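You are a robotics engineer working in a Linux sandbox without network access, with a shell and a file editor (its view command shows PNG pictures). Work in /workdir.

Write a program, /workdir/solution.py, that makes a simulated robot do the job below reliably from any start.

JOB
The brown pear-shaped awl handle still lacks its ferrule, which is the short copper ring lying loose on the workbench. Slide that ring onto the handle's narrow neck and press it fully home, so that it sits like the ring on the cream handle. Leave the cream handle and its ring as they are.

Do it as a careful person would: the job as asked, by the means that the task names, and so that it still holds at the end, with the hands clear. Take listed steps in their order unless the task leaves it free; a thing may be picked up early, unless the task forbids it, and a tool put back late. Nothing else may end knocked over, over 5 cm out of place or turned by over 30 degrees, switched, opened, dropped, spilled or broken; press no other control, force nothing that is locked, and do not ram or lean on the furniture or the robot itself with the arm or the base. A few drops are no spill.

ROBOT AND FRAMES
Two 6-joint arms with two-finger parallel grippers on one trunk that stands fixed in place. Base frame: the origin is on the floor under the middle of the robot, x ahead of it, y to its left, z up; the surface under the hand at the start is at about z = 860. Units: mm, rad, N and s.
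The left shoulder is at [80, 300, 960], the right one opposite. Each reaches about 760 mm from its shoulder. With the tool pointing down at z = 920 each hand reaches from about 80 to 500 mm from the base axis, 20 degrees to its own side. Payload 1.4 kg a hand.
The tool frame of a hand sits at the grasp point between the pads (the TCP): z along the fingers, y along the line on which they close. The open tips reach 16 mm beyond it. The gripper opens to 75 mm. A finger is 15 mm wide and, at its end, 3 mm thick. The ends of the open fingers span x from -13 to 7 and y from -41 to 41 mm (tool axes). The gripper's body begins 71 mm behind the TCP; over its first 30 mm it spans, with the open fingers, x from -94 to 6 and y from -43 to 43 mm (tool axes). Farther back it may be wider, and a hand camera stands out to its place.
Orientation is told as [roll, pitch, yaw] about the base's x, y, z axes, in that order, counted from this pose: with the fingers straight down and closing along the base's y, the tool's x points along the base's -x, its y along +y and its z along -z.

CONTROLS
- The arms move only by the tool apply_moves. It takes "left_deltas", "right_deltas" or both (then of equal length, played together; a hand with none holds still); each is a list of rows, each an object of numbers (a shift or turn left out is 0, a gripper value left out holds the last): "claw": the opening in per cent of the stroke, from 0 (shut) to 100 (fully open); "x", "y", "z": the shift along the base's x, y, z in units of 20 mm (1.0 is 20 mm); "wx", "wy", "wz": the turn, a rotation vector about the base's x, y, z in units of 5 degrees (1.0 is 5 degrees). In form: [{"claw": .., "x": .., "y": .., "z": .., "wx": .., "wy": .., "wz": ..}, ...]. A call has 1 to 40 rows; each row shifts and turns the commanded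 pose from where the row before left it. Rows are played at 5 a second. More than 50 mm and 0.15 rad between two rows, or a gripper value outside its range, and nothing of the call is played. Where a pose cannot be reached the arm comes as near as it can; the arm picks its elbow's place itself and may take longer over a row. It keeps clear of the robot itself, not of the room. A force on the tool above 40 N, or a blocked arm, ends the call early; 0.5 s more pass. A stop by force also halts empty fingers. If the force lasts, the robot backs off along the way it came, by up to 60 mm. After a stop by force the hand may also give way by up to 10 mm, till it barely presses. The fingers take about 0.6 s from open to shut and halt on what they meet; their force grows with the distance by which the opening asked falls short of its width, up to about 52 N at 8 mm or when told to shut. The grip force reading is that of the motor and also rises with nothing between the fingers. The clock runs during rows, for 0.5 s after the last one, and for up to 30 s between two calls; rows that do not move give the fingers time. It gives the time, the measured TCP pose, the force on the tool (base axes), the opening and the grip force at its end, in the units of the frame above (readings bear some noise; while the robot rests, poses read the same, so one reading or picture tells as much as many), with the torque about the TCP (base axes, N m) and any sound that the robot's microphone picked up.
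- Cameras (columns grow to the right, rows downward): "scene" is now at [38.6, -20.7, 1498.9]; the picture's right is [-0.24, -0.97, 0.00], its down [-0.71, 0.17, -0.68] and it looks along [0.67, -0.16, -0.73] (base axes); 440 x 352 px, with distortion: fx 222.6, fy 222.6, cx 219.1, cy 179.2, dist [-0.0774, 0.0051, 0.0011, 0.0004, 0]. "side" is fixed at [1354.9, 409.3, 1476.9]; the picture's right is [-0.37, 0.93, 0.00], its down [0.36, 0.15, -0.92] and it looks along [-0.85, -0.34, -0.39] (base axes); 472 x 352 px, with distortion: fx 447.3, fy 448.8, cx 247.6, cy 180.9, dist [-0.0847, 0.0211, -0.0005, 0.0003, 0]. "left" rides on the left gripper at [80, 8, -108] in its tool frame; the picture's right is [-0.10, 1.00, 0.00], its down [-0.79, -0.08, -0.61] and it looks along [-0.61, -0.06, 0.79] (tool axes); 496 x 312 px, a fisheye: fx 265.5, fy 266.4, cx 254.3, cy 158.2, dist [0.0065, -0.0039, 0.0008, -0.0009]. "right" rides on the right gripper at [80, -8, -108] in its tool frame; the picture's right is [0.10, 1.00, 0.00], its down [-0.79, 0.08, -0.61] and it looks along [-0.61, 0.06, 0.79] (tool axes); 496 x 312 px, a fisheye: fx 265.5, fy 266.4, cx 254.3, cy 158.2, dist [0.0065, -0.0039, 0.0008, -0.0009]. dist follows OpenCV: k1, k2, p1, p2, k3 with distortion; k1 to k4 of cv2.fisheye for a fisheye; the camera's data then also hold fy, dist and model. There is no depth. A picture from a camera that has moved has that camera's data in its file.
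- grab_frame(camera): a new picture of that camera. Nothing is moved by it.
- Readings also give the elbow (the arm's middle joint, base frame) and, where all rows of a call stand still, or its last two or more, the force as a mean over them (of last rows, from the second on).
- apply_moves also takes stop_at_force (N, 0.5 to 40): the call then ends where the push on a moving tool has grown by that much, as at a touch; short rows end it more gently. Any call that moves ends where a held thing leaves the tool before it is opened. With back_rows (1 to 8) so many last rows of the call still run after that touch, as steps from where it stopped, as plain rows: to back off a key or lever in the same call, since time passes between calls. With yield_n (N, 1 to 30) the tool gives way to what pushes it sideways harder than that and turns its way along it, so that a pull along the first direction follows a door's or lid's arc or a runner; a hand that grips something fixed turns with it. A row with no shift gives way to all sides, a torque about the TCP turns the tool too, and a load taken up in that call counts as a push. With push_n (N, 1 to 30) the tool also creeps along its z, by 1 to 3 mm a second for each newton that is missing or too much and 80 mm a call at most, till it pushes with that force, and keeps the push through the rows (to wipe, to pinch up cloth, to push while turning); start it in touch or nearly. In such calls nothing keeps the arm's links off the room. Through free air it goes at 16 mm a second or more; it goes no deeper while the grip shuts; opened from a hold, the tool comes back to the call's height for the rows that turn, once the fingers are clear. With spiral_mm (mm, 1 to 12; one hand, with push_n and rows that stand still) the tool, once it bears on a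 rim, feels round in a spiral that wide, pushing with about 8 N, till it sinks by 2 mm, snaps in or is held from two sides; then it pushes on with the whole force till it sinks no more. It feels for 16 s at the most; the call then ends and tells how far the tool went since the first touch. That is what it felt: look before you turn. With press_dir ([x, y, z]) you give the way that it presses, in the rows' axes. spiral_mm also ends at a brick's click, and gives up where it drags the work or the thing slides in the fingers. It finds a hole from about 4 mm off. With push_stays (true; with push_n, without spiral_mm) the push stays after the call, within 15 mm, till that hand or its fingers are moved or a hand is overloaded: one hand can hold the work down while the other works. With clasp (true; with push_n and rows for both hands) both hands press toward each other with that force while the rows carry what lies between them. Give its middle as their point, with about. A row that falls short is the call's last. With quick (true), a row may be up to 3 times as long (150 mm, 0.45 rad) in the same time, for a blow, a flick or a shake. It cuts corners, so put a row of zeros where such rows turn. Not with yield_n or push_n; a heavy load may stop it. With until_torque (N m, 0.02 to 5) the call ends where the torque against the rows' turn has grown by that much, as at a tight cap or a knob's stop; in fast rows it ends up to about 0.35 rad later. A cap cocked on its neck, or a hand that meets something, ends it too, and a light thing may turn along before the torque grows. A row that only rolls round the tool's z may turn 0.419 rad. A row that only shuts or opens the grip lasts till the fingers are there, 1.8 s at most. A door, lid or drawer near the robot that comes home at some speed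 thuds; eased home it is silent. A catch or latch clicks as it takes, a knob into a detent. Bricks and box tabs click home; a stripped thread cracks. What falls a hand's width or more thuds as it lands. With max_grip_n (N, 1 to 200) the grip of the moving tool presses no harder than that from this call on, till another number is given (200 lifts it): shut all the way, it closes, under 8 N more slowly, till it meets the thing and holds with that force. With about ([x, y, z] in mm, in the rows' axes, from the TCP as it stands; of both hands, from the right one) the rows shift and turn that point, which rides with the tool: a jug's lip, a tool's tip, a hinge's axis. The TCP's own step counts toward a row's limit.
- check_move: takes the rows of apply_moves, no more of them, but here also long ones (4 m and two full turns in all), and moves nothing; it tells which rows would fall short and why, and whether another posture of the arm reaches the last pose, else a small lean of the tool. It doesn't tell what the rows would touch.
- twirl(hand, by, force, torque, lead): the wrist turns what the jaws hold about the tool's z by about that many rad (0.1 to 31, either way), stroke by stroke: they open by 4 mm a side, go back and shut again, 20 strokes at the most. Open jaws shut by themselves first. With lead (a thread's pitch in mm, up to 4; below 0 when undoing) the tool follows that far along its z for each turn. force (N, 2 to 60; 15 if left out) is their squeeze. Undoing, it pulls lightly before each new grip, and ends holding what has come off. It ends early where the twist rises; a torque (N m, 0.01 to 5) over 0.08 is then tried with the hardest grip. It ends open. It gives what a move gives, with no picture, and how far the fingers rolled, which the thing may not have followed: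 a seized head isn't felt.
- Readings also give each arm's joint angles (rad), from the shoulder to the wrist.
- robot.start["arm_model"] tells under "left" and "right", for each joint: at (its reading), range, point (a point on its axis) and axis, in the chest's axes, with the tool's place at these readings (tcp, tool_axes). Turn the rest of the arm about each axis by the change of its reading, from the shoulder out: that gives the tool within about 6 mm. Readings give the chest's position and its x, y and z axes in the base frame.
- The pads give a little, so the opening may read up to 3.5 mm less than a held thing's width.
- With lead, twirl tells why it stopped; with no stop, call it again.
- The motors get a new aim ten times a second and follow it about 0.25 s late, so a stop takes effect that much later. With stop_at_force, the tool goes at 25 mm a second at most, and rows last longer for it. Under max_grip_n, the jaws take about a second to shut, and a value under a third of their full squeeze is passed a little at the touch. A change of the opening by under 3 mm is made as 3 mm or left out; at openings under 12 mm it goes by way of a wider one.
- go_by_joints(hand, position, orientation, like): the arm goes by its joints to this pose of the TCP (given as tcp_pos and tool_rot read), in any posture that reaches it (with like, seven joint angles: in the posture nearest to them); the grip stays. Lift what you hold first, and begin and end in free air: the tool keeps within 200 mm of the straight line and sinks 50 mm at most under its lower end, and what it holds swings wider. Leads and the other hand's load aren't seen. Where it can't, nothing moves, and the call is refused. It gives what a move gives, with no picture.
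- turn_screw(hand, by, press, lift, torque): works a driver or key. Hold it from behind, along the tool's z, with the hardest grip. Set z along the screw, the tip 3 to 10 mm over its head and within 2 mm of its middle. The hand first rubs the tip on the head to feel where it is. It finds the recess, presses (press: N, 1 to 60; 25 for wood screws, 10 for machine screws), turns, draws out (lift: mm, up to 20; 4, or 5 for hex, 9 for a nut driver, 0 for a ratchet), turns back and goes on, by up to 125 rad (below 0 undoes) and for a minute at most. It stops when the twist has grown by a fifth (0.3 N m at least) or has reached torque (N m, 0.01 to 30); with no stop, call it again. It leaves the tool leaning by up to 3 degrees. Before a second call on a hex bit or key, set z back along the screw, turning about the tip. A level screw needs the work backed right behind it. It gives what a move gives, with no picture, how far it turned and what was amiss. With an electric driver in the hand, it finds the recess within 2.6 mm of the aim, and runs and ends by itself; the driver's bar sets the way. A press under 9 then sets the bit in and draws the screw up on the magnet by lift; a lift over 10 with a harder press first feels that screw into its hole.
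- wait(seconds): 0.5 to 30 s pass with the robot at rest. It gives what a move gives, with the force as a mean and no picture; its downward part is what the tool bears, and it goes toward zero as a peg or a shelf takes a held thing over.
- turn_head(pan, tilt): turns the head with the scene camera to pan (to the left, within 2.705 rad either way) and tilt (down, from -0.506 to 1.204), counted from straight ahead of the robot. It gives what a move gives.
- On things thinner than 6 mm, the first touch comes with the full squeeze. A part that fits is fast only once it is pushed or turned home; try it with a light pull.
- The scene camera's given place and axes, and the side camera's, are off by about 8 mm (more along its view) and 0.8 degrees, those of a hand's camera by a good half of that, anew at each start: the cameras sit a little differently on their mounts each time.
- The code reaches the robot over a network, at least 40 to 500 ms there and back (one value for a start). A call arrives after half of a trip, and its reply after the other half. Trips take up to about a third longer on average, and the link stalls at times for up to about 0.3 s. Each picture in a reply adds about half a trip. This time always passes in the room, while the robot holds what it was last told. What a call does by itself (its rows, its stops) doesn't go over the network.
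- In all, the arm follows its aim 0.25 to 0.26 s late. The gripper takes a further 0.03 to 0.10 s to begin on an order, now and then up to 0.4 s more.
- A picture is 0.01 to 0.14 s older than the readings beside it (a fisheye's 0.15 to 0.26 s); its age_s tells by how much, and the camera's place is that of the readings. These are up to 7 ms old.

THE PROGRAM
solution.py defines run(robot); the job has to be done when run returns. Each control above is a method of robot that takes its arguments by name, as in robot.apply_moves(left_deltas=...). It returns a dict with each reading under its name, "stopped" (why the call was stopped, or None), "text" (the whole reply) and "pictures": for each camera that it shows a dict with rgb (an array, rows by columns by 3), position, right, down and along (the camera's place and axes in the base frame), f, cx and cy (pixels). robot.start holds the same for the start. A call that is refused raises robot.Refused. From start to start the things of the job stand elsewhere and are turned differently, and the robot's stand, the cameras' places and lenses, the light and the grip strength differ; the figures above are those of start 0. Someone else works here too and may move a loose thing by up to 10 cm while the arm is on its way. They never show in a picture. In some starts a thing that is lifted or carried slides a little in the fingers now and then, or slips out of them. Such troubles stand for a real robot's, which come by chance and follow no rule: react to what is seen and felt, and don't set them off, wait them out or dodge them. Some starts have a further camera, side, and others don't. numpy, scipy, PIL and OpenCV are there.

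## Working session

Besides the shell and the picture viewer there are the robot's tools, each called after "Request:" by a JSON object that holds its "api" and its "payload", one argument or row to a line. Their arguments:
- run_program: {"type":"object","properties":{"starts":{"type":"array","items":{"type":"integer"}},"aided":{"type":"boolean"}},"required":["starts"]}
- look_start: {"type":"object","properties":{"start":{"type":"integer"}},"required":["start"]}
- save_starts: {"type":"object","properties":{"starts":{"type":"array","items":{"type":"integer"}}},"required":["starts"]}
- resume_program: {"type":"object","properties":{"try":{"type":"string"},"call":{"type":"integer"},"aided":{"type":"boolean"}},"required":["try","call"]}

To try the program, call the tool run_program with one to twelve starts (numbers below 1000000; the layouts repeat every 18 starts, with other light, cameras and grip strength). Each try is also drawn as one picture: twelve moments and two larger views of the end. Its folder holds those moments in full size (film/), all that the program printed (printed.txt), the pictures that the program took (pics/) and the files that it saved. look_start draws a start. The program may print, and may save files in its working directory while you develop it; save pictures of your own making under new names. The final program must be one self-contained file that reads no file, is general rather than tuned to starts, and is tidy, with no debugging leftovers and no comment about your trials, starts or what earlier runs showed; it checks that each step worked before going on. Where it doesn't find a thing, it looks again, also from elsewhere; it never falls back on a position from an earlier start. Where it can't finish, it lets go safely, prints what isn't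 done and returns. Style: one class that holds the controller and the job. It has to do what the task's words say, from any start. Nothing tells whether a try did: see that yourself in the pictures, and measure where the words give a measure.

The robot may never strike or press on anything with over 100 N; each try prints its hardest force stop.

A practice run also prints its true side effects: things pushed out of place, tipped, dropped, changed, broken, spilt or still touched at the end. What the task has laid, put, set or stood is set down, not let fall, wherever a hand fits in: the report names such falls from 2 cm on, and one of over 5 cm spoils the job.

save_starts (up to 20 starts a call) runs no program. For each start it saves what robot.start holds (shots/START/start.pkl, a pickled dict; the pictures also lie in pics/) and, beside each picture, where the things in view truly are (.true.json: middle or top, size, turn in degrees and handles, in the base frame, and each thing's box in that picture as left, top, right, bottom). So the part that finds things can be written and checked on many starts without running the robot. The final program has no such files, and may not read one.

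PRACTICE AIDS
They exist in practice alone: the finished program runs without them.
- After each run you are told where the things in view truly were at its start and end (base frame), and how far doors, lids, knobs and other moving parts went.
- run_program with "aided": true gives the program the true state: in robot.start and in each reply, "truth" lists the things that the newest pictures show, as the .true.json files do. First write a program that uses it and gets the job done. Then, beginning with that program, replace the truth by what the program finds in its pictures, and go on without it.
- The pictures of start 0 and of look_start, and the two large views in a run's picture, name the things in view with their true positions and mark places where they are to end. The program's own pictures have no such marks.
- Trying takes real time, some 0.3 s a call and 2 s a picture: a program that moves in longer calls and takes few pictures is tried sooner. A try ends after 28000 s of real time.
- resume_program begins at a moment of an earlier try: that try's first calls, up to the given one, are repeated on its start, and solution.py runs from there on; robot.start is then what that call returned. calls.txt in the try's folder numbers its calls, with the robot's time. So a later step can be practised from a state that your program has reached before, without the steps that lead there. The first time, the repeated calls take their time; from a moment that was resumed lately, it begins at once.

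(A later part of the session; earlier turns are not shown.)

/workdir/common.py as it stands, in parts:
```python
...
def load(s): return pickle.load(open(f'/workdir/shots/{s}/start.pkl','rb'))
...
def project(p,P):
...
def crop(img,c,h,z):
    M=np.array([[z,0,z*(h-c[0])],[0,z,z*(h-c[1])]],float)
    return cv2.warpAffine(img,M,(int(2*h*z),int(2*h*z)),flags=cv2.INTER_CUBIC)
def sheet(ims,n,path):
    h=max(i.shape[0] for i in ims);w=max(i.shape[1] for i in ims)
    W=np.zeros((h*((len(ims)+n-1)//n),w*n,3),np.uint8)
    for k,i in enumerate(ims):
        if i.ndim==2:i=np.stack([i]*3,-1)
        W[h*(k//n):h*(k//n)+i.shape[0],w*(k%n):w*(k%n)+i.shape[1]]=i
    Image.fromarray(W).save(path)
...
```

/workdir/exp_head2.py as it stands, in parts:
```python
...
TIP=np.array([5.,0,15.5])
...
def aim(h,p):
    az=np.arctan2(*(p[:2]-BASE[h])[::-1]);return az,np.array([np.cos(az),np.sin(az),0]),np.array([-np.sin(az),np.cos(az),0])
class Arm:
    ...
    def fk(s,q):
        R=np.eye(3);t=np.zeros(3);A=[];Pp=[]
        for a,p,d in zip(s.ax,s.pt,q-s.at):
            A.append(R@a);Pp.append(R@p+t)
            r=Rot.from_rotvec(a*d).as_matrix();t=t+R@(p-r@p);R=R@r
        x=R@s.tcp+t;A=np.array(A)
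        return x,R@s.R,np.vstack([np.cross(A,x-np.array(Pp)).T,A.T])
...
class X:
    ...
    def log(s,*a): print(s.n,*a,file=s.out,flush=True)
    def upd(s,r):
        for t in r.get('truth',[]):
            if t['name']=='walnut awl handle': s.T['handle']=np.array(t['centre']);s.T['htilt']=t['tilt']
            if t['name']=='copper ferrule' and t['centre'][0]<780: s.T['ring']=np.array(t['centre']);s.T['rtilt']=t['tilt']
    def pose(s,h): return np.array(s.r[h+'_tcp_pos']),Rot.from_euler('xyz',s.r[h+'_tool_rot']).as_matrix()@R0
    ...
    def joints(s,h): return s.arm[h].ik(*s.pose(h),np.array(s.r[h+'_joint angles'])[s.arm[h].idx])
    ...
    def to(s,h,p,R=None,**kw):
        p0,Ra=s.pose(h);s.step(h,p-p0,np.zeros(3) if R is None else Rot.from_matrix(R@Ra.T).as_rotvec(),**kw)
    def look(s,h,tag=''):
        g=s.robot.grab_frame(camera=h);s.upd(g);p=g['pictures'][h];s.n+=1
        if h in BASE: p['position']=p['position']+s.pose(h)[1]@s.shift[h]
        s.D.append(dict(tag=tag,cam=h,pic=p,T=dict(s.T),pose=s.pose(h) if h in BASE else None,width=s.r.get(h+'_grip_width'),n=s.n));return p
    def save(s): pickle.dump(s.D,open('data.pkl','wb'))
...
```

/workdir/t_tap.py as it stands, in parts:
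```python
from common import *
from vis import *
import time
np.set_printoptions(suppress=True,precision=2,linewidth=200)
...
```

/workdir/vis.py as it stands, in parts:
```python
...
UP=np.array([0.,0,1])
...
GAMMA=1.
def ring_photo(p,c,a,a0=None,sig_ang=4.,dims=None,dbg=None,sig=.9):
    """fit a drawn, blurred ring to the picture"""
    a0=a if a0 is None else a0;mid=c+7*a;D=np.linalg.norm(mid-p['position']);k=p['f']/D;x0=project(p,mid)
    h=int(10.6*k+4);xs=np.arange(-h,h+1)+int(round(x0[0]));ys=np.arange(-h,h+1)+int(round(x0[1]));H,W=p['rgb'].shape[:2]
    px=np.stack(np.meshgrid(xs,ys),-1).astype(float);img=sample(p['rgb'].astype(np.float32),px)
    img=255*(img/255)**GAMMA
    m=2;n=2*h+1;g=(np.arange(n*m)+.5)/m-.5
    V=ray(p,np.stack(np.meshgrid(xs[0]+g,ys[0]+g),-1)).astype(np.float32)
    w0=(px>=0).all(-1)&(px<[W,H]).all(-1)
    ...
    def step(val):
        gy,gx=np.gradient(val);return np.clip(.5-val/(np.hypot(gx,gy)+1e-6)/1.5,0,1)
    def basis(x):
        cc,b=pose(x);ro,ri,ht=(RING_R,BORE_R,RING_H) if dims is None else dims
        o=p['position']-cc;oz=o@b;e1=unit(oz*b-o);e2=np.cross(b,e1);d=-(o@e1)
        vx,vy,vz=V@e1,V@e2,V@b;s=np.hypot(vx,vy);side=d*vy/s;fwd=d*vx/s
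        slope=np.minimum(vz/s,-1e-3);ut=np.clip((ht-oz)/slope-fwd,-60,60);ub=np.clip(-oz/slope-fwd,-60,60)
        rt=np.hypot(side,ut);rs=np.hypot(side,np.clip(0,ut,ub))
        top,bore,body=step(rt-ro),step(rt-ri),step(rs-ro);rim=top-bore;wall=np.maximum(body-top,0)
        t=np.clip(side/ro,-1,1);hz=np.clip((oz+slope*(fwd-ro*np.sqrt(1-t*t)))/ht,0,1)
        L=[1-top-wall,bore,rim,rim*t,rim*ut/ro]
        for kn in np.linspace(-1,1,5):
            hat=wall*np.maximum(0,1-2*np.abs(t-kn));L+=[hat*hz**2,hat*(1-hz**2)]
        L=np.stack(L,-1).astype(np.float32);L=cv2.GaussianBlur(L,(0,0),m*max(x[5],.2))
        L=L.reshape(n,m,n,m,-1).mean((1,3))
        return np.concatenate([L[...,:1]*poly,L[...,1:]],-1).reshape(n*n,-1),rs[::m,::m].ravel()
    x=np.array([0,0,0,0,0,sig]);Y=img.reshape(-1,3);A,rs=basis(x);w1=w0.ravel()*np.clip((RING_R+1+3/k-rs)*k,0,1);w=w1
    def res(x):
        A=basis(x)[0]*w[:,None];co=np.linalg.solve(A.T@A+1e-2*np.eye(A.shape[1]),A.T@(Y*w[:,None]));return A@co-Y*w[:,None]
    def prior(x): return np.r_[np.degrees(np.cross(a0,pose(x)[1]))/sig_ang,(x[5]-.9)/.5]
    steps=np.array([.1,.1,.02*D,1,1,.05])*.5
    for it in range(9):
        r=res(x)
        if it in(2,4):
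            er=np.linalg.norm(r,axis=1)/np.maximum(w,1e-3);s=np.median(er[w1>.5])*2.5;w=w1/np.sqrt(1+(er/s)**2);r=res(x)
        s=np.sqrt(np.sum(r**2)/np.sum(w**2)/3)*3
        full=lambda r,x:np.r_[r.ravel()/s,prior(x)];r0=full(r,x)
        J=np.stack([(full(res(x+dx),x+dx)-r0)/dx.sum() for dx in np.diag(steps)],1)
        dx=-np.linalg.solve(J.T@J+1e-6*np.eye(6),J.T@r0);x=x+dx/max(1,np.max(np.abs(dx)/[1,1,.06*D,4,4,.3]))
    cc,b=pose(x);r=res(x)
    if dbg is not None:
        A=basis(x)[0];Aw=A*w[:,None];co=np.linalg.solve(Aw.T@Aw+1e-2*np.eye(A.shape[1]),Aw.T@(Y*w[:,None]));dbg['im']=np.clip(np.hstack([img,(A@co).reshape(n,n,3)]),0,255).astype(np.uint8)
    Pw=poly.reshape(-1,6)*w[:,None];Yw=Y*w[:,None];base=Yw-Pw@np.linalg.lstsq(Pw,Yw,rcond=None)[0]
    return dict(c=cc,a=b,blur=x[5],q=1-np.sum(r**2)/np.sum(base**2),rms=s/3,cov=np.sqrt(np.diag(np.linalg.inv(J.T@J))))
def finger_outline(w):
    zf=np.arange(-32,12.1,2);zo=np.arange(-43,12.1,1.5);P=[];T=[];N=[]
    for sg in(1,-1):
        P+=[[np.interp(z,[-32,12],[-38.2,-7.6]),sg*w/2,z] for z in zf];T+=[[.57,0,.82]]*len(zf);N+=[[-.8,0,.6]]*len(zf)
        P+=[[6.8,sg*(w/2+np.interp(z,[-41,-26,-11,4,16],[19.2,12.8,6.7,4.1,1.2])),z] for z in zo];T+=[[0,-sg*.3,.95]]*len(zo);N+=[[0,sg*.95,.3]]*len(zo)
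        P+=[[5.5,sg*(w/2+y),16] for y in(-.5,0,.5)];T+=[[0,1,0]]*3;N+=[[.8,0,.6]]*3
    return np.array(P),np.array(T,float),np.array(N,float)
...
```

Request:
{"api": "run_program", "payload": {
  "starts": [7],
  "aided": true
}}

```text
start 7: the program ran to its end; ended at 379 s after 395 calls; force stops 0; side effects: ferrule is still touched; picture: runs/016_start7/film.png
truly, at the start (base frame, mm): walnut awl handle middle [470.0, 42.0, 900.0], turned 167.0 degrees; caliper slider middle [606.0, -291.0, 864.0], slid to -0.0 (shut 0.0, open 120.0); sliding caliper middle [614.0, -230.0, 863.0], turned 90.0 degrees; copper ferrule middle [430.0, -50.0, 867.0], turned -90.0 degrees; half-inch copper pipe middle [665.0, -245.0, 868.0], turned -89.0 degrees; speed dial middle [582.0, 544.0, 967.0], turned to 0.0 degrees (shut 0.0, open 270.0); spindle gouge middle [761.0, 287.0, 877.0], turned -1.0 degrees; pencil middle [650.0, -80.0, 864.0], turned -5.0 degrees; steel awl shaft middle [719.0, -220.0, 862.0], turned 0.0 degrees; maple blank middle [650.0, 70.0, 880.0], turned 2.0 degrees; lathe switch middle [587.0, 592.0, 965.0], turned to -16.0 degrees (shut -16.0, open 16.0); parting tool middle [761.0, 219.0, 877.0], turned 1.0 degrees; roughing gouge middle [761.0, 355.0, 877.0], turned 2.0 degrees; steel awl shaft middle [770.0, -220.0, 862.0], turned -175.0 degrees; cherry blank middle [655.0, -5.0, 880.0], turned -3.0 degrees; round-nose scraper middle [761.0, 151.0, 877.0], turned -2.0 degrees
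truly, at the end (base frame, mm): walnut awl handle middle [463.0, 34.0, 900.0], turned 160.0 degrees; copper ferrule middle [465.0, 35.0, 947.0], turned -82.0 degrees; maple blank middle [650.0, 70.0, 880.0], turned 2.0 degrees; cherry blank middle [655.0, -5.0, 880.0], turned -3.0 degrees; pencil middle [650.0, -80.0, 864.0], turned -5.0 degrees; speed dial middle [582.0, 544.0, 967.0], turned to 0.0 degrees (shut 0.0, open 270.0); sliding caliper middle [614.0, -230.0, 863.0], turned 90.0 degrees; spindle gouge middle [761.0, 287.0, 877.0], turned -1.0 degrees; round-nose scraper middle [761.0, 151.0, 877.0], turned -2.0 degrees; copper ferrule middle [810.0, -10.0, 933.0], turned -90.0 degrees; parting tool middle [761.0, 219.0, 877.0], turned 1.0 degrees; lathe switch middle [587.0, 592.0, 965.0], turned to -16.0 degrees (shut -16.0, open 16.0); half-inch copper pipe middle [665.0, -245.0, 868.0], turned -89.0 degrees; maple awl handle middle [810.0, -10.0, 900.0], turned -90.0 degrees; caliper slider middle [606.0, -291.0, 864.0], slid to -0.0 (shut 0.0, open 120.0); steel awl shaft middle [719.0, -220.0, 862.0], turned 0.0 degrees
truly, parts that move: caliper slider slides from 0 (shut) to 120 (open) mm: -0 at the start, -0 to -0 on the way, -0 at the end; speed dial turns from 0 (shut) to 270 (open) degrees: 0 at the start, 0 to 0 on the way, 0 at the end; lathe switch turns from -16 (shut) to 16 (open) degrees: -16 at the start, -16 to -16 on the way, -16 at the end
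```

```bash
cd /workdir && grep -E "TAP|PRESS|held" runs/016_start7/log.txt | sed -E 's/ +/ /g; s/\[ /[/g; s/ \]/]/g'
```

```text
15 held [4.2 -0. 19.5] 29.790353913294624
40 TAP 0 4 from [-8.8 -0.2 0.4] 1.0 swept [1.4 0.3 -1.5] 0.0 1 push -5.0 0 turn [-1.5 0.1 -10.3] -12.0 1 3 CAPT
57 TAP 1 4 from [-4.4 1. 3.9] 5.0 swept [2.1 1.3 -1.9] 0.0 5 push 0.0 7 turn [-2.9 0.7 0.6] 0.0 8 1
74 TAP 2 4 from [-8. -0.6 1.6] 1.0 swept [4.3 -0.2 1.3] 1.0 0 push 1.0 0 turn [1.2 -0.8 2.2] 0.0 0 2
91 TAP 3 4 from [-6. -0.3 4.3] 4.0 swept [3.4 -0.3 2.4] 3.0 0 push 2.0 1 turn [-0. -0.2 1.2] 0.0 0 2
106 TAP 4 3 from [-3.5 0.5 3.1] 3.0 swept [1.5 0.3 -1.4] 0.0 1 push -4.0 0 turn [-1.4 0.2 -10.7] -12.0 1 3 CAPT
123 TAP 5 4 from [-5.6 -0.4 3.6] 4.0 swept [-0.4 -0.3 -0.7] 0.0 1 push -6.0 1 turn [-2.7 0.3 -10.4] -12.0 1 3 CAPT
140 TAP 6 4 from [-3.4 0. 5.3] 5.0 swept [2.3 0.5 1.1] 2.0 0 push 1.0 0 turn [0.7 0.5 1.] 0.0 0 2
157 TAP 7 4 from [-2.9 -0.9 5.2] 5.0 swept [2.9 -0.6 -0.3] 1.0 2 push 1.0 4 turn [-1.6 -1. 1.4] 0.0 2 2
170 TAP 8 2 from [-4.7 -0.2 2.3] 3.0 swept [2.3 -0.3 1.3] 1.0 0 push 1.0 0 turn [0.1 0.3 1.7] 0.0 0 2
187 TAP 9 4 from [-3.2 -0.3 3.3] 3.0 swept [5. 0.3 0.8] 2.0 0 push 1.0 0 turn [1. 0.3 1.] 0.0 0 2
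200 TAP 10 2 from [-5.5 -0.2 3.3] 3.0 swept [2.5 -0.2 -3.4] -2.0 2 push -4.0 0 turn [-2.9 0.1 -10.3] -12.0 1 3 CAPT
211 TAP 11 1 from [-3.8 0.4 2.] 2.0 swept [-0.2 -0. 0.2] 0.0 1 push -7.0 2 turn [-2. 0.2 -10.4] -12.0 0 3 CAPT
228 TAP 12 4 from [-6.4 -1.8 2.8] 3.0 swept [5.3 -1.6 1.2] 1.0 0 push 2.0 1 turn [3.7 -1.6 1.2] 0.0 0 3
245 TAP 13 4 from [-1.7 0.5 3.4] 4.0 swept [5.2 0.6 1.5] 2.0 0 push 1.0 0 turn [3.3 0.5 0.] 0.0 0 2
262 TAP 14 4 from [-5.3 0.6 3.3] 3.0 swept [0.6 0.5 -0.1] 0.0 3 push 0.0 4 turn [-1. 0.7 0.8] 0.0 3 2
279 TAP 15 4 from [-3.9 -0. 3.8] 4.0 swept [0.6 -0. -1.7] -1.0 2 push -4.0 1 turn [-0.8 0.1 -11.3] -12.0 0 3 CAPT
296 TAP 16 4 from [-4.4 -1. -0.7] 0.0 swept [0.2 -1.1 2.6] 3.0 0 push 1.0 0 turn [-3. -0.6 2.] 0.0 1 2
313 TAP 17 4 from [-4.1 -0.4 4.4] 4.0 swept [6.6 0.6 1.4] 2.0 0 push 1.0 0 turn [3.5 0.7 0.9] 0.0 0 2
330 TAP 18 4 from [-3.4 0.7 2.5] 3.0 swept [3.1 0.6 1.1] 2.0 0 push 1.0 0 turn [-1. 0.7 1.8] 0.0 0 2
341 TAP 19 1 from [-3.8 -0.4 2.9] 3.0 swept [2. -0.1 -3.] -3.0 3 push -6.0 1 turn [-3.1 -0.1 -9.3] -12.0 0 3 CAPT
358 TAP 20 4 from [-6.9 -0.2 2.8] 3.0 swept [4.7 0.5 1.3] 1.0 0 push 1.0 0 turn [2.7 0.3 1.] 0.0 0 2
369 TAP 21 1 from [-3.9 -0.3 3.5] 2.0 swept [1.7 0.2 -0.5] 0.0 2 push -8.0 2 turn [-2.2 0.4 -11.2] -12.0 1 2 CAPT
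378 TAP 22 0 from [-2.8 0.1 2.6] 3.0 swept [3.5 0. 1.1] 1.0 0 push 1.0 0 turn [0.6 0.1 1.9] 0.0 0 3
395 TAP 23 4 from [-3.3 -0.7 4.1] 5.0 swept [3.4 -0.6 2.] 3.0 0 push 1.0 0 turn [0.3 -0.3 0.5] 0.0 0 3
```

```bash
cd /workdir && python3 - <<'EOF'
s=open('vis.py').read()
a=s.index('def ring_photo');b=s.index('def finger_outline')
f=s[a:b].replace('def ring_photo(p,c,a,a0=None,sig_ang=4.,dims=None,dbg=None,sig=.9)','def seat_photo(p,c,a,a0=None,sig_ang=2.,dims=None,dbg=None,sig=.9,depth=1.)')
f=f.replace("L=[1-top-wall,bore,rim,rim*t,rim*ut/ro]","rd=np.hypot(side,(ht-x[6]-oz)/slope-fwd);hole=step(rd-1.5)*bore;face=np.minimum(step(rd-ri),bore)\n        L=[1-top-wall,bore-face+hole,face-hole,rim,rim*t,rim*ut/ro]")
f=f.replace("[0,0,0,0,0,sig]","[0,0,0,0,0,sig,depth]").replace("1,1,.05])*.5","1,1,.05,.1])*.5").replace("np.eye(6)","np.eye(7)").replace("4,4,.3]","4,4,.3,.6]").replace("blur=x[5],","blur=x[5],depth=x[6],")
open('vis2.py','w').write('from vis import *\n'+f)
EOF
cat > t_seat.py <<'EOF'
from common import *
from vis2 import *
np.set_printoptions(suppress=True,precision=2,linewidth=200)
held=np.array([4.7,0,21.6]);ims=[];sh=None
S=pickle.load(open('runs/009_start7/data.pkl','rb'));x=S[-1];R=x['pose'][1]
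D=pickle.load(open('runs/010_start7/data.pkl','rb'))
sh=R.T@(x['pic']['position']-x['pose'][0])-D[0]['pose'][1].T@(D[0]['pic']['position']-D[0]['pose'][0])
for x in D[2:]:
    p=x['pic'];pos,R=x['pose'];p['position']=p['position']+R@sh;ax=R@np.array([-.5,0,-.866]);dbg={}
    r=seat_photo(p,pos+R@held,ax,dbg=dbg);held=R.T@(r['c']-pos)
    print(x['tag'],'%.2f'%r['depth'],'%.2f'%r['cov'][6],round(r['q'],3),held,(x['T']['ring']-x['T']['handle'])[2])
    ims.append(cv2.resize(dbg['im'][::-1,::-1],None,fx=4,fy=4,interpolation=cv2.INTER_NEAREST))
sheet(ims[::3]+ims[-1:],3,'pics/a.png')
EOF
python3 t_seat.py
```

```text
press1 1.61 0.14 0.887 [ 5.42  0.35 20.53] 35.0
press2 1.61 0.17 0.886 [ 5.83  0.48 20.58] 35.0
press3 1.55 0.23 0.867 [ 5.93  0.35 19.99] 34.0
press4 1.61 0.25 0.864 [ 6.09  0.63 19.92] 34.0
press5 1.80 0.29 0.866 [ 5.62  0.35 19.81] 34.0
press6 1.28 0.16 0.875 [ 4.6   0.37 21.11] 34.0
press7 1.44 0.17 0.887 [ 4.93  0.37 20.79] 34.0
press8 1.38 0.16 0.884 [ 4.47  0.6  21.64] 34.0
press9 1.38 0.16 0.878 [ 4.49  0.58 21.64] 34.0
press10 1.38 0.16 0.878 [ 5.11  0.28 20.96] 34.0
press11 1.62 0.29 0.885 [ 5.48  0.5  20.93] 34.0
press12 1.61 0.12 0.868 [ 4.48  0.59 21.47] 34.0
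press13 1.59 0.11 0.881 [ 4.4   0.45 21.65] 34.0
press14 1.53 0.12 0.882 [ 4.61  0.19 21.53] 34.0
press15 1.56 0.12 0.871 [ 4.44  0.12 21.81] 34.0
press16 1.57 0.11 0.875 [ 4.33  0.19 21.78] 34.0
press17 1.50 0.13 0.882 [ 4.56  0.44 21.96] 34.0
press18 1.43 0.13 0.874 [ 4.39  0.36 21.33] 34.0
press19 -0.50 0.24 0.868 [ 6.39  0.34 20.07] 33.0
press20 2.25 0.24 0.866 [ 7.7   0.32 15.99] 33.0
press21 2.29 0.21 0.896 [ 6.45  0.61 18.24] 33.0
press22 2.37 0.18 0.885 [ 6.34  0.77 17.65] 33.0
press23 2.13 0.21 0.899 [ 6.52  0.5  18.  ] 33.0
```

View /workdir/pics/a.png

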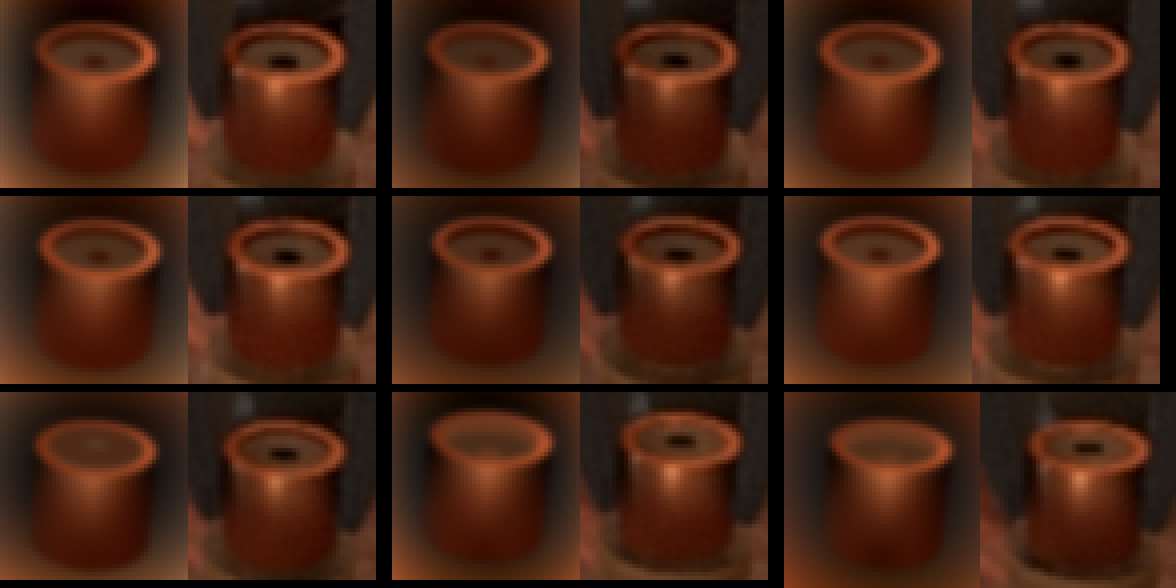

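```bash
cd /workdir && python3 - <<'EOF'
from common import *
for x in pickle.load(open('runs/010_start7/data.pkl','rb'))[::2]: print(x['tag'],x['T']['handle'],x['T']['ring'],x['T']['htilt'])
EOF
cat > exp11.py <<'EOF'
def run(robot):
    s=X(robot);h='right';A=s.arm[h]
    np.set_printoptions(precision=1)
    s.look(h,'a');p,R=s.pose(h);az,u,t=aim(h,p);B=np.array([u,t,UP])
    def true(): return s.T['ring']-s.T['handle']-[0,0,47]
    def play(dq,n=3):
        q=s.joints(h);a=q+s.state[h];P=[A.fk(a+dq*k/n)[:2] for k in range(n+1)]
        rows=[dict(zip(('x','y','z','wx','wy','wz'),map(float,np.r_[(b[0]-a_[0])/20,Rot.from_matrix(b[1]@a_[1].T).as_rotvec()/np.radians(5)]))) for a_,b in zip(P,P[1:])]
        s.r=robot.apply_moves(right_deltas=rows+[{'x':0}]);s.upd(s.r);s.n+=1;s.state[h]=a+dq-s.joints(h)
    s.rows(h,np.zeros(3),claw=40,still=2);s.look(h,'open')
    goal=p+R@(np.array([-2.8,0,7.4])-TIP)+1.5*UP
    s.to(h,goal+10*UP,R);s.to(h,goal+8*UP,R);s.rows(h,np.zeros(3),claw=15,still=4);s.look(h,'above');s.to(h,goal+4*UP,R);s.look(h,'above')
    s.to(h,goal-2*UP,R,free=False);s.look(h,'touch')
    p,R=s.pose(h);J=A.fk(s.joints(h))[2];per=-J[2]/1000/STIFF;F=0;h0=s.T['handle']
    for k,dF in enumerate([2,3,4,4,4,4,4,3,3,-5,-5,-5,-5,-5,-6]):
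        pos,Ra=s.pose(h);flex=J@per*.07*F;e=np.r_[(p+flex[:3]-pos)*[1,1,0],Rot.from_matrix(R@Ra.T).as_rotvec()+flex[3:]];F+=dF
        play(per*dF*1.07+.7*np.linalg.solve(J,e));s.look(h,f'press{k}')
        s.log('PRESS',k,F,'pos',B@(s.pose(h)[0]-p),'e',B@e[:3],'true',B@true(),B@(s.T['handle']-h0),s.T['htilt'],'F',B@s.r[h+'_wrist_force'],s.r[h+'_grip_width'],s.r['stopped'],[l for l in s.r['text'].split('\n') if 'sound' in l or 'click' in l])
        if s.T['htilt']>12 or s.r['stopped']: break
    s.step(h,25*UP,free=False);s.look(h,'end');s.step(h,-20*u,claw=60);s.look(h,'end')
    s.save()
EOF
cat vis.py exp_head2.py exp11.py > solution.py
```

```text
a [470.  42. 900.] [469.  42. 941.] 0
press1 [469.  42. 900.] [469.  41. 935.] 1
press3 [470.  42. 900.] [470.  42. 934.] 0
press5 [470.  42. 900.] [470.  42. 934.] 0
press7 [470.  42. 900.] [470.  42. 934.] 0
press9 [470.  42. 900.] [470.  42. 934.] 0
press11 [471.  42. 900.] [471.  43. 934.] 0
press13 [471.  43. 900.] [472.  43. 934.] 1
press15 [472.  43. 900.] [472.  43. 934.] 1
press17 [472.  43. 900.] [473.  44. 934.] 1
press19 [473.  44. 900.] [473.  44. 933.] 1
press21 [474.  45. 900.] [474.  45. 933.] 1
press23 [475.  46. 900.] [476.  46. 933.] 1
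```

Request:
{"api": "resume_program", "payload": {
  "try": "016_start7",
  "call": 40,
  "aided": true
}}

```text
start 7: the program ran to its end; ended at 54 s after 17 calls; force stops 0; side effects: walnut awl handle tipped; ferrule tipped; walnut awl handle was pushed out of place; picture: runs/017_start7/film.png
truly, at the start (base frame, mm): walnut awl handle middle [470.0, 42.0, 900.0], turned 167.0 degrees; caliper slider middle [606.0, -291.0, 864.0], slid to -0.0 (shut 0.0, open 120.0); sliding caliper middle [614.0, -230.0, 863.0], turned 90.0 degrees; copper ferrule middle [430.0, -50.0, 867.0], turned -90.0 degrees; half-inch copper pipe middle [665.0, -245.0, 868.0], turned -89.0 degrees; speed dial middle [582.0, 544.0, 967.0], turned to 0.0 degrees (shut 0.0, open 270.0); spindle gouge middle [761.0, 287.0, 877.0], turned -1.0 degrees; pencil middle [650.0, -80.0, 864.0], turned -5.0 degrees; steel awl shaft middle [719.0, -220.0, 862.0], turned 0.0 degrees; maple blank middle [650.0, 70.0, 880.0], turned 2.0 degrees; lathe switch middle [587.0, 592.0, 965.0], turned to -16.0 degrees (shut -16.0, open 16.0); parting tool middle [761.0, 219.0, 877.0], turned 1.0 degrees; roughing gouge middle [761.0, 355.0, 877.0], turned 2.0 degrees; steel awl shaft middle [770.0, -220.0, 862.0], turned -175.0 degrees; cherry blank middle [655.0, -5.0, 880.0], turned -3.0 degrees; round-nose scraper middle [761.0, 151.0, 877.0], turned -2.0 degrees
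truly, at the end (base frame, mm): walnut awl handle middle [526.0, 77.0, 876.0], turned 111.0 degrees; copper ferrule middle [558.0, 97.0, 869.0], turned -56.0 degrees; maple blank middle [650.0, 70.0, 880.0], turned 2.0 degrees; cherry blank middle [655.0, -5.0, 880.0], turned -3.0 degrees; pencil middle [650.0, -80.0, 864.0], turned -5.0 degrees; speed dial middle [582.0, 544.0, 967.0], turned to 0.0 degrees (shut 0.0, open 270.0); spindle gouge middle [761.0, 287.0, 877.0], turned -1.0 degrees; sliding caliper middle [614.0, -230.0, 863.0], turned 90.0 degrees; lathe switch middle [587.0, 592.0, 965.0], turned to -16.0 degrees (shut -16.0, open 16.0); half-inch copper pipe middle [665.0, -245.0, 868.0], turned -89.0 degrees; round-nose scraper middle [761.0, 151.0, 877.0], turned -2.0 degrees; parting tool middle [761.0, 219.0, 877.0], turned 1.0 degrees; copper ferrule middle [810.0, -10.0, 933.0], turned -90.0 degrees; caliper slider middle [606.0, -291.0, 864.0], slid to -0.0 (shut 0.0, open 120.0); maple awl handle middle [810.0, -10.0, 900.0], turned -90.0 degrees; steel awl shaft middle [719.0, -220.0, 862.0], turned 0.0 degrees
truly, parts that move: caliper slider slides from 0 (shut) to 120 (open) mm: -0 at the start, -0 to -0 on the way, -0 at the end; speed dial turns from 0 (shut) to 270 (open) degrees: 0 at the start, 0 to 0 on the way, 0 at the end; lathe switch turns from -16 (shut) to 16 (open) degrees: -16 at the start, -16 to -16 on the way, -16 at the end
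```

```bash
cd /workdir && sed -E 's/ +/ /g; s/\[ /[/g; s/ \]/]/g' runs/017_start7/log.txt | cut -c1-220; python3 - <<'EOF'
from common import *
D=pickle.load(open('runs/017_start7/data.pkl','rb'));ims=[]
for x in D:
    p=x['pic'];pos,R=x['pose'];c=project(p,pos+R@[5,0,22]);im=crop(p['rgb'],c,50,2.5)[::-1,::-1].copy();cv2.putText(im,x['tag'],(2,12),0,.45,(0,255,0));ims.append(im);print(x['tag'],x['T'])
sheet(ims,5,'pics/a.png')
EOF
```

```text
2 mv right d [0. 0. 0.] moved [-2.9 -0.4 -2.9] F [-7.5 -0.7 -3.4] w 30.4 
4 st right d [6.6 0.3 25.] err [-0.3 -0.5 -3.5] want [1.4 81.7 -249.1 151.3 2.5 1.3] got [2.1 111.4 -294.3 181.9 7.8 1.9] F [-5.2 -0.3 -1.6]
5 st right d [0.3 0.5 1.5] err [-0.3 -0.6 -9.3] want [-0.7 -37.8 68.9 -46.1 -5.4 -0.6] got [-1.6 -24.4 78.4 -50.9 -4.4 1.2] F [4.5 0.3 0.9]
6 mv right d [0. 0. 0.] moved [-0.2 0.3 2.] F [7.1 -0. 1.] w 11.3 
8 st right d [0.6 0.2 3.3] err [0.3 0.3 -3.5] want [0.4 -25.9 38.6 -28.6 -0.3 -0.5] got [1.8 -21.1 42.9 -32.9 2.3 0.7] F [-0.5 -1.1 -0.5]
10 st right d [-0.3 -0.3 -2.5] err [0.3 -0.6 -1.7] want [-1.4 -21.2 50.7 -34.4 -2.6 -1.2] got [-2. -24.7 64.5 -45.7 -0.6 0.9] F [6.8 -0. 1.4]
13 PRESS 0 2 pos [-3.8 -0.2 -2.] e [0. 0. 0.] true [37.4 -4.8 -54.] [0. 0. 0.] 101 F [-3.2 0.4 -1.8] 11.3 None []
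14 st right d [0. 0. 25.] err [-0.9 -0. 1.9] want [0. 117. -328. 211. 0. 0.] got [-0.1 91. -284.2 189.2 -0.5 -1.] F [-5.8 -0.4 -1.1]
16 st right d [-20. -0. 0.] err [-1.6 -1.3 -4.1] want [-0.2 -206.1 381.1 -175. -0.1 -0.2] got [-3.1 -209. 400.8 -182.8 -1. -0.1] F [8. -0.5 1.3]
a {'handle': array([469.,  40., 900.]), 'htilt': 1, 'ring': array([469.,  40., 935.]), 'rtilt': 3}
open {'handle': array([469.,  40., 900.]), 'htilt': 0, 'ring': array([469.,  40., 934.]), 'rtilt': 0}
above {'handle': array([526.,  77., 876.]), 'htilt': 101, 'ring': array([558.,  97., 869.]), 'rtilt': 97}
above {'handle': array([526.,  77., 876.]), 'htilt': 101, 'ring': array([558.,  97., 869.]), 'rtilt': 97}
touch {'handle': array([526.,  77., 876.]), 'htilt': 101, 'ring': array([558.,  97., 869.]), 'rtilt': 97}
press0 {'handle': array([526.,  77., 876.]), 'htilt': 101, 'ring': array([558.,  97., 869.]), 'rtilt': 97}
end {'handle': array([526.,  77., 876.]), 'htilt': 101, 'ring': array([558.,  97., 869.]), 'rtilt': 97}
end {'handle': array([526.,  77., 876.]), 'htilt': 101, 'ring': array([558.,  97., 869.]), 'rtilt': 97}
```

View /workdir/pics/a.png

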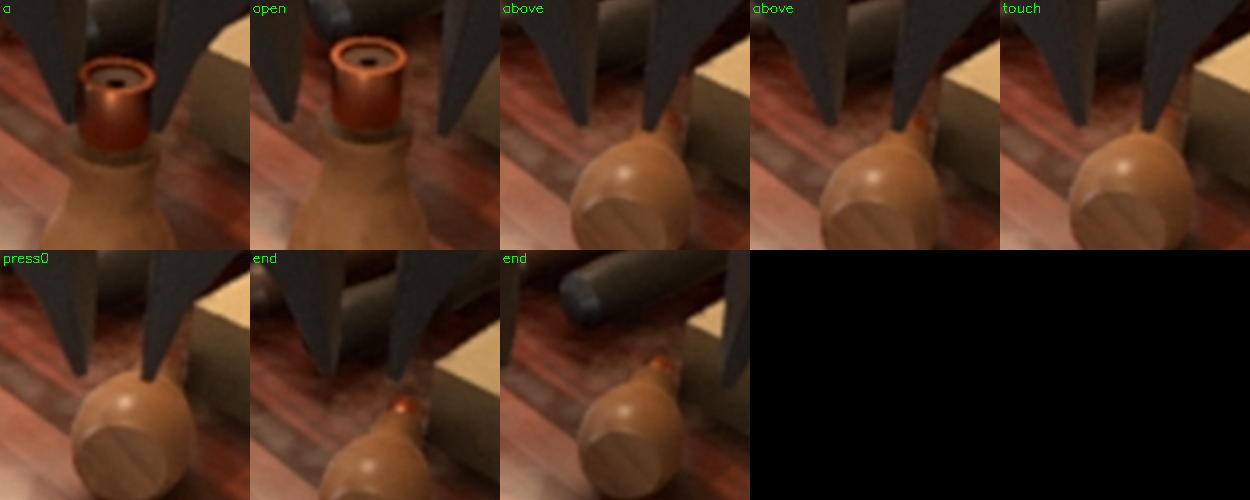

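```bash
cd /workdir && python3 - <<'EOF'
s=open('exp11.py').read()
s=s.replace("s.to(h,goal+10*UP,R);s.to(h,goal+8*UP,R);s.rows(h,np.zeros(3),claw=15,still=4);s.look(h,'above');s.to(h,goal+4*UP,R);s.look(h,'above')",
"s.to(h,goal+35*UP,R);s.to(h,goal+25*UP,R);s.rows(h,np.zeros(3),claw=15,still=4);s.look(h,'above');s.to(h,goal+12*UP,R);s.to(h,goal+5*UP,R);s.look(h,'above')")
open('exp11.py','w').write(s)
EOF
cat vis.py exp_head2.py exp11.py > solution.py
cat > strip.py <<'EOF'
import sys
from common import *
D=pickle.load(open(sys.argv[1]+'/data.pkl','rb'));ims=[]
a,b,st=[int(v) for v in sys.argv[2:5]] if len(sys.argv)>4 else (0,len(D),1)
for x in D[a:b:st]:
    p=x['pic'];pos,R=x['pose'];c=project(p,pos+R@[5,0,22]);im=crop(p['rgb'],c,50,2.)[::-1,::-1].copy();cv2.putText(im,x['tag'],(2,12),0,.45,(0,255,0));ims.append(im)
sheet(ims,6,'pics/a.png')
EOF
```

```text
(no output)
```

Request:
{"api": "resume_program", "payload": {
  "try": "016_start7",
  "call": 40,
  "aided": true
}}

```text
start 7: the program crashed; ended at 64 s after 31 calls; force stops 0; side effects: ferrule is still touched; picture: runs/018_start7/film.png
truly, at the start (base frame, mm): walnut awl handle middle [470.0, 42.0, 900.0], turned 167.0 degrees; caliper slider middle [606.0, -291.0, 864.0], slid to -0.0 (shut 0.0, open 120.0); sliding caliper middle [614.0, -230.0, 863.0], turned 90.0 degrees; copper ferrule middle [430.0, -50.0, 867.0], turned -90.0 degrees; half-inch copper pipe middle [665.0, -245.0, 868.0], turned -89.0 degrees; speed dial middle [582.0, 544.0, 967.0], turned to 0.0 degrees (shut 0.0, open 270.0); spindle gouge middle [761.0, 287.0, 877.0], turned -1.0 degrees; pencil middle [650.0, -80.0, 864.0], turned -5.0 degrees; steel awl shaft middle [719.0, -220.0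, 862.0], turned 0.0 degrees; maple blank middle [650.0, 70.0, 880.0], turned 2.0 degrees; lathe switch middle [587.0, 592.0, 965.0], turned to -16.0 degrees (shut -16.0, open 16.0); parting tool middle [761.0, 219.0, 877.0], turned 1.0 degrees; roughing gouge middle [761.0, 355.0, 877.0], turned 2.0 degrees; steel awl shaft middle [770.0, -220.0, 862.0], turned -175.0 degrees; cherry blank middle [655.0, -5.0, 880.0], turned -3.0 degrees; round-nose scraper middle [761.0, 151.0, 877.0], turned -2.0 degrees
truly, at the end (base frame, mm): walnut awl handle middle [470.0, 41.0, 900.0], turned 166.0 degrees; copper ferrule middle [470.0, 42.0, 933.0], turned -83.0 degrees; maple blank middle [650.0, 70.0, 880.0], turned 2.0 degrees; cherry blank middle [655.0, -5.0, 880.0], turned -3.0 degrees; pencil middle [650.0, -80.0, 864.0], turned -5.0 degrees; speed dial middle [582.0, 544.0, 967.0], turned to 0.0 degrees (shut 0.0, open 270.0); spindle gouge middle [761.0, 287.0, 877.0], turned -1.0 degrees; round-nose scraper middle [761.0, 151.0, 877.0], turned -2.0 degrees; sliding caliper middle [614.0, -230.0, 863.0], turned 90.0 degrees; parting tool middle [761.0, 219.0, 877.0], turned 1.0 degrees; copper ferrule middle [810.0, -10.0, 933.0], turned -90.0 degrees; maple awl handle middle [810.0, -10.0, 900.0], turned -90.0 degrees; lathe switch middle [587.0, 592.0, 965.0], turned to -16.0 degrees (shut -16.0, open 16.0); half-inch copper pipe middle [665.0, -245.0, 868.0], turned -89.0 degrees; steel awl shaft middle [719.0, -220.0, 862.0], turned 0.0 degrees; caliper slider middle [606.0, -291.0, 864.0], slid to -0.0 (shut 0.0, open 120.0)
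truly, parts that move: caliper slider slides from 0 (shut) to 120 (open) mm: -0 at the start, -0 to -0 on the way, -0 at the end; speed dial turns from 0 (shut) to 270 (open) degrees: 0 at the start, 0 to 0 on the way, 0 at the end; lathe switch turns from -16 (shut) to 16 (open) degrees: -16 at the start, -16 to -16 on the way, -16 at the end
Traceback (most recent call last):
  File "solution.py", line 340, in run
    s.step(h,25*UP,free=False);s.look(h,'end');s.step(h,-20*u,claw=60);s.look(h,'end')
    ~~~~~~^^^^^^^^^^^^^^^^^^^^
  File "solution.py", line 281, in step
    s.r=s.robot.apply_moves(**{h+'_deltas':rows},**kw);s.upd(s.r);s.n+=1;got=s.joints(h)-q
        ~~~~~~~~~~~~~~~~~~~^^^^^^^^^^^^^^^^^^^^^^^^^^^
Refused: row 1 steps farther than a row can; nothing moved
```

```bash
cd /workdir && sed -E 's/ +/ /g; s/\[ /[/g; s/ \]/]/g; s/want.*F/F/' runs/018_start7/log.txt | cut -c1-220; python3 strip.py runs/018_start7
```

```text
2 mv right d [0. 0. 0.] moved [-3. -0.2 -2.9] F [-6.5 0.4 -1.9] w 30.4 
4 st right d [6.7 0.1 50.] err [-0. -0.2 -15.4] F [1.3 -1.4 1.6]
5 st right d [0. 0.2 5.4] err [-3.7 -0.5 -8.6] F [-2.7 0.4 -0.5]
6 mv right d [0. 0. 0.] moved [-0.5 0.2 -2.6] F [0.5 -0. 0.3] w 11.3 
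8 st right d [4.3 0.3 -1.8] err [0.7 0.2 2.3] F [-1.7 -0.8 -2.6]
9 st right d [-0.7 -0.2 -9.3] err [2.2 -0.5 -0.5] F [6.6 -0.8 2.2]
11 st right d [-2.2 0.5 -6.5] err [-0.1 1.1 2.4] F [-2.3 0.2 -1.6]
14 PRESS 0 2 pos [-2. -0.1 -0.8] e [0. 0. 0.] true [0. 0. -13.] [0. 0. 0.] 0 F [6. 0.1 5.1] 11.3 None []
16 PRESS 1 5 pos [-3. -0.5 -1.5] e [1.7 0.1 0.] true [0. 0. -13.] [0. 0. 0.] 0 F [-0.2 0.9 3.5] 11.3 None []
18 PRESS 2 9 pos [-3.4 0.2 -2.6] e [2.3 0.5 0.] true [0. 0. -13.] [0. 0. 0.] 0 F [-3.2 0. 7.1] 11.3 None []
20 PRESS 3 13 pos [-2.8 -0.1 -3.9] e [2. -0.2 0.] true [0. 0. -13.] [0. 0. 0.] 0 F [1.7 -0.1 13.1] 11.3 None []
22 PRESS 4 17 pos [-3.7 -0.4 -5.] e [0.8 0. 0.] true [0. 0. -13.] [0. 0. 0.] 0 F [-3. -0.3 14.1] 11.3 None []
24 PRESS 5 21 pos [-4.4 -0.1 -7.] e [1.2 0.4 0.] true [0.6 0.8 -14.] [0. 0. 0.] 0 F [-3. -0.2 18.9] 11.3 None []
26 PRESS 6 25 pos [-5.9 -0.9 -9.7] e [1.2 0.1 0.] true [0. 0. -14.] [1.4 0.1 0.] 0 F [-6.5 -0.1 20.] 11.3 None []
28 PRESS 7 28 pos [-6. -0.7 -15.1] e [2.2 0.9 0.] true [0. 0. -14.] [1.4 0.1 0.] 0 F [-6.3 0.4 22.4] 11.3 None []
30 PRESS 8 31 pos [2.2 -0.2 -2.8] e [1.8 0.6 0.] true [0.6 0.8 -14.] [1.4 0.1 0.] 1 F [-1.9 -1. 2.8] 11.3 stopped in row 4 (right hand): the arm was blocked (hand on something outside); the commanded pose is now the measTraceback (most recent call last):
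  File "/workdir/strip.py", line 3, in <module>
    D=pickle.load(open(sys.argv[1]+'/data.pkl','rb'));ims=[]
                  ~~~~^^^^^^^^^^^^^^^^^^^^^^^^^^^^^^
FileNotFoundError: [Errno 2] No such file or directory: 'runs/018_start7/data.pkl'
```

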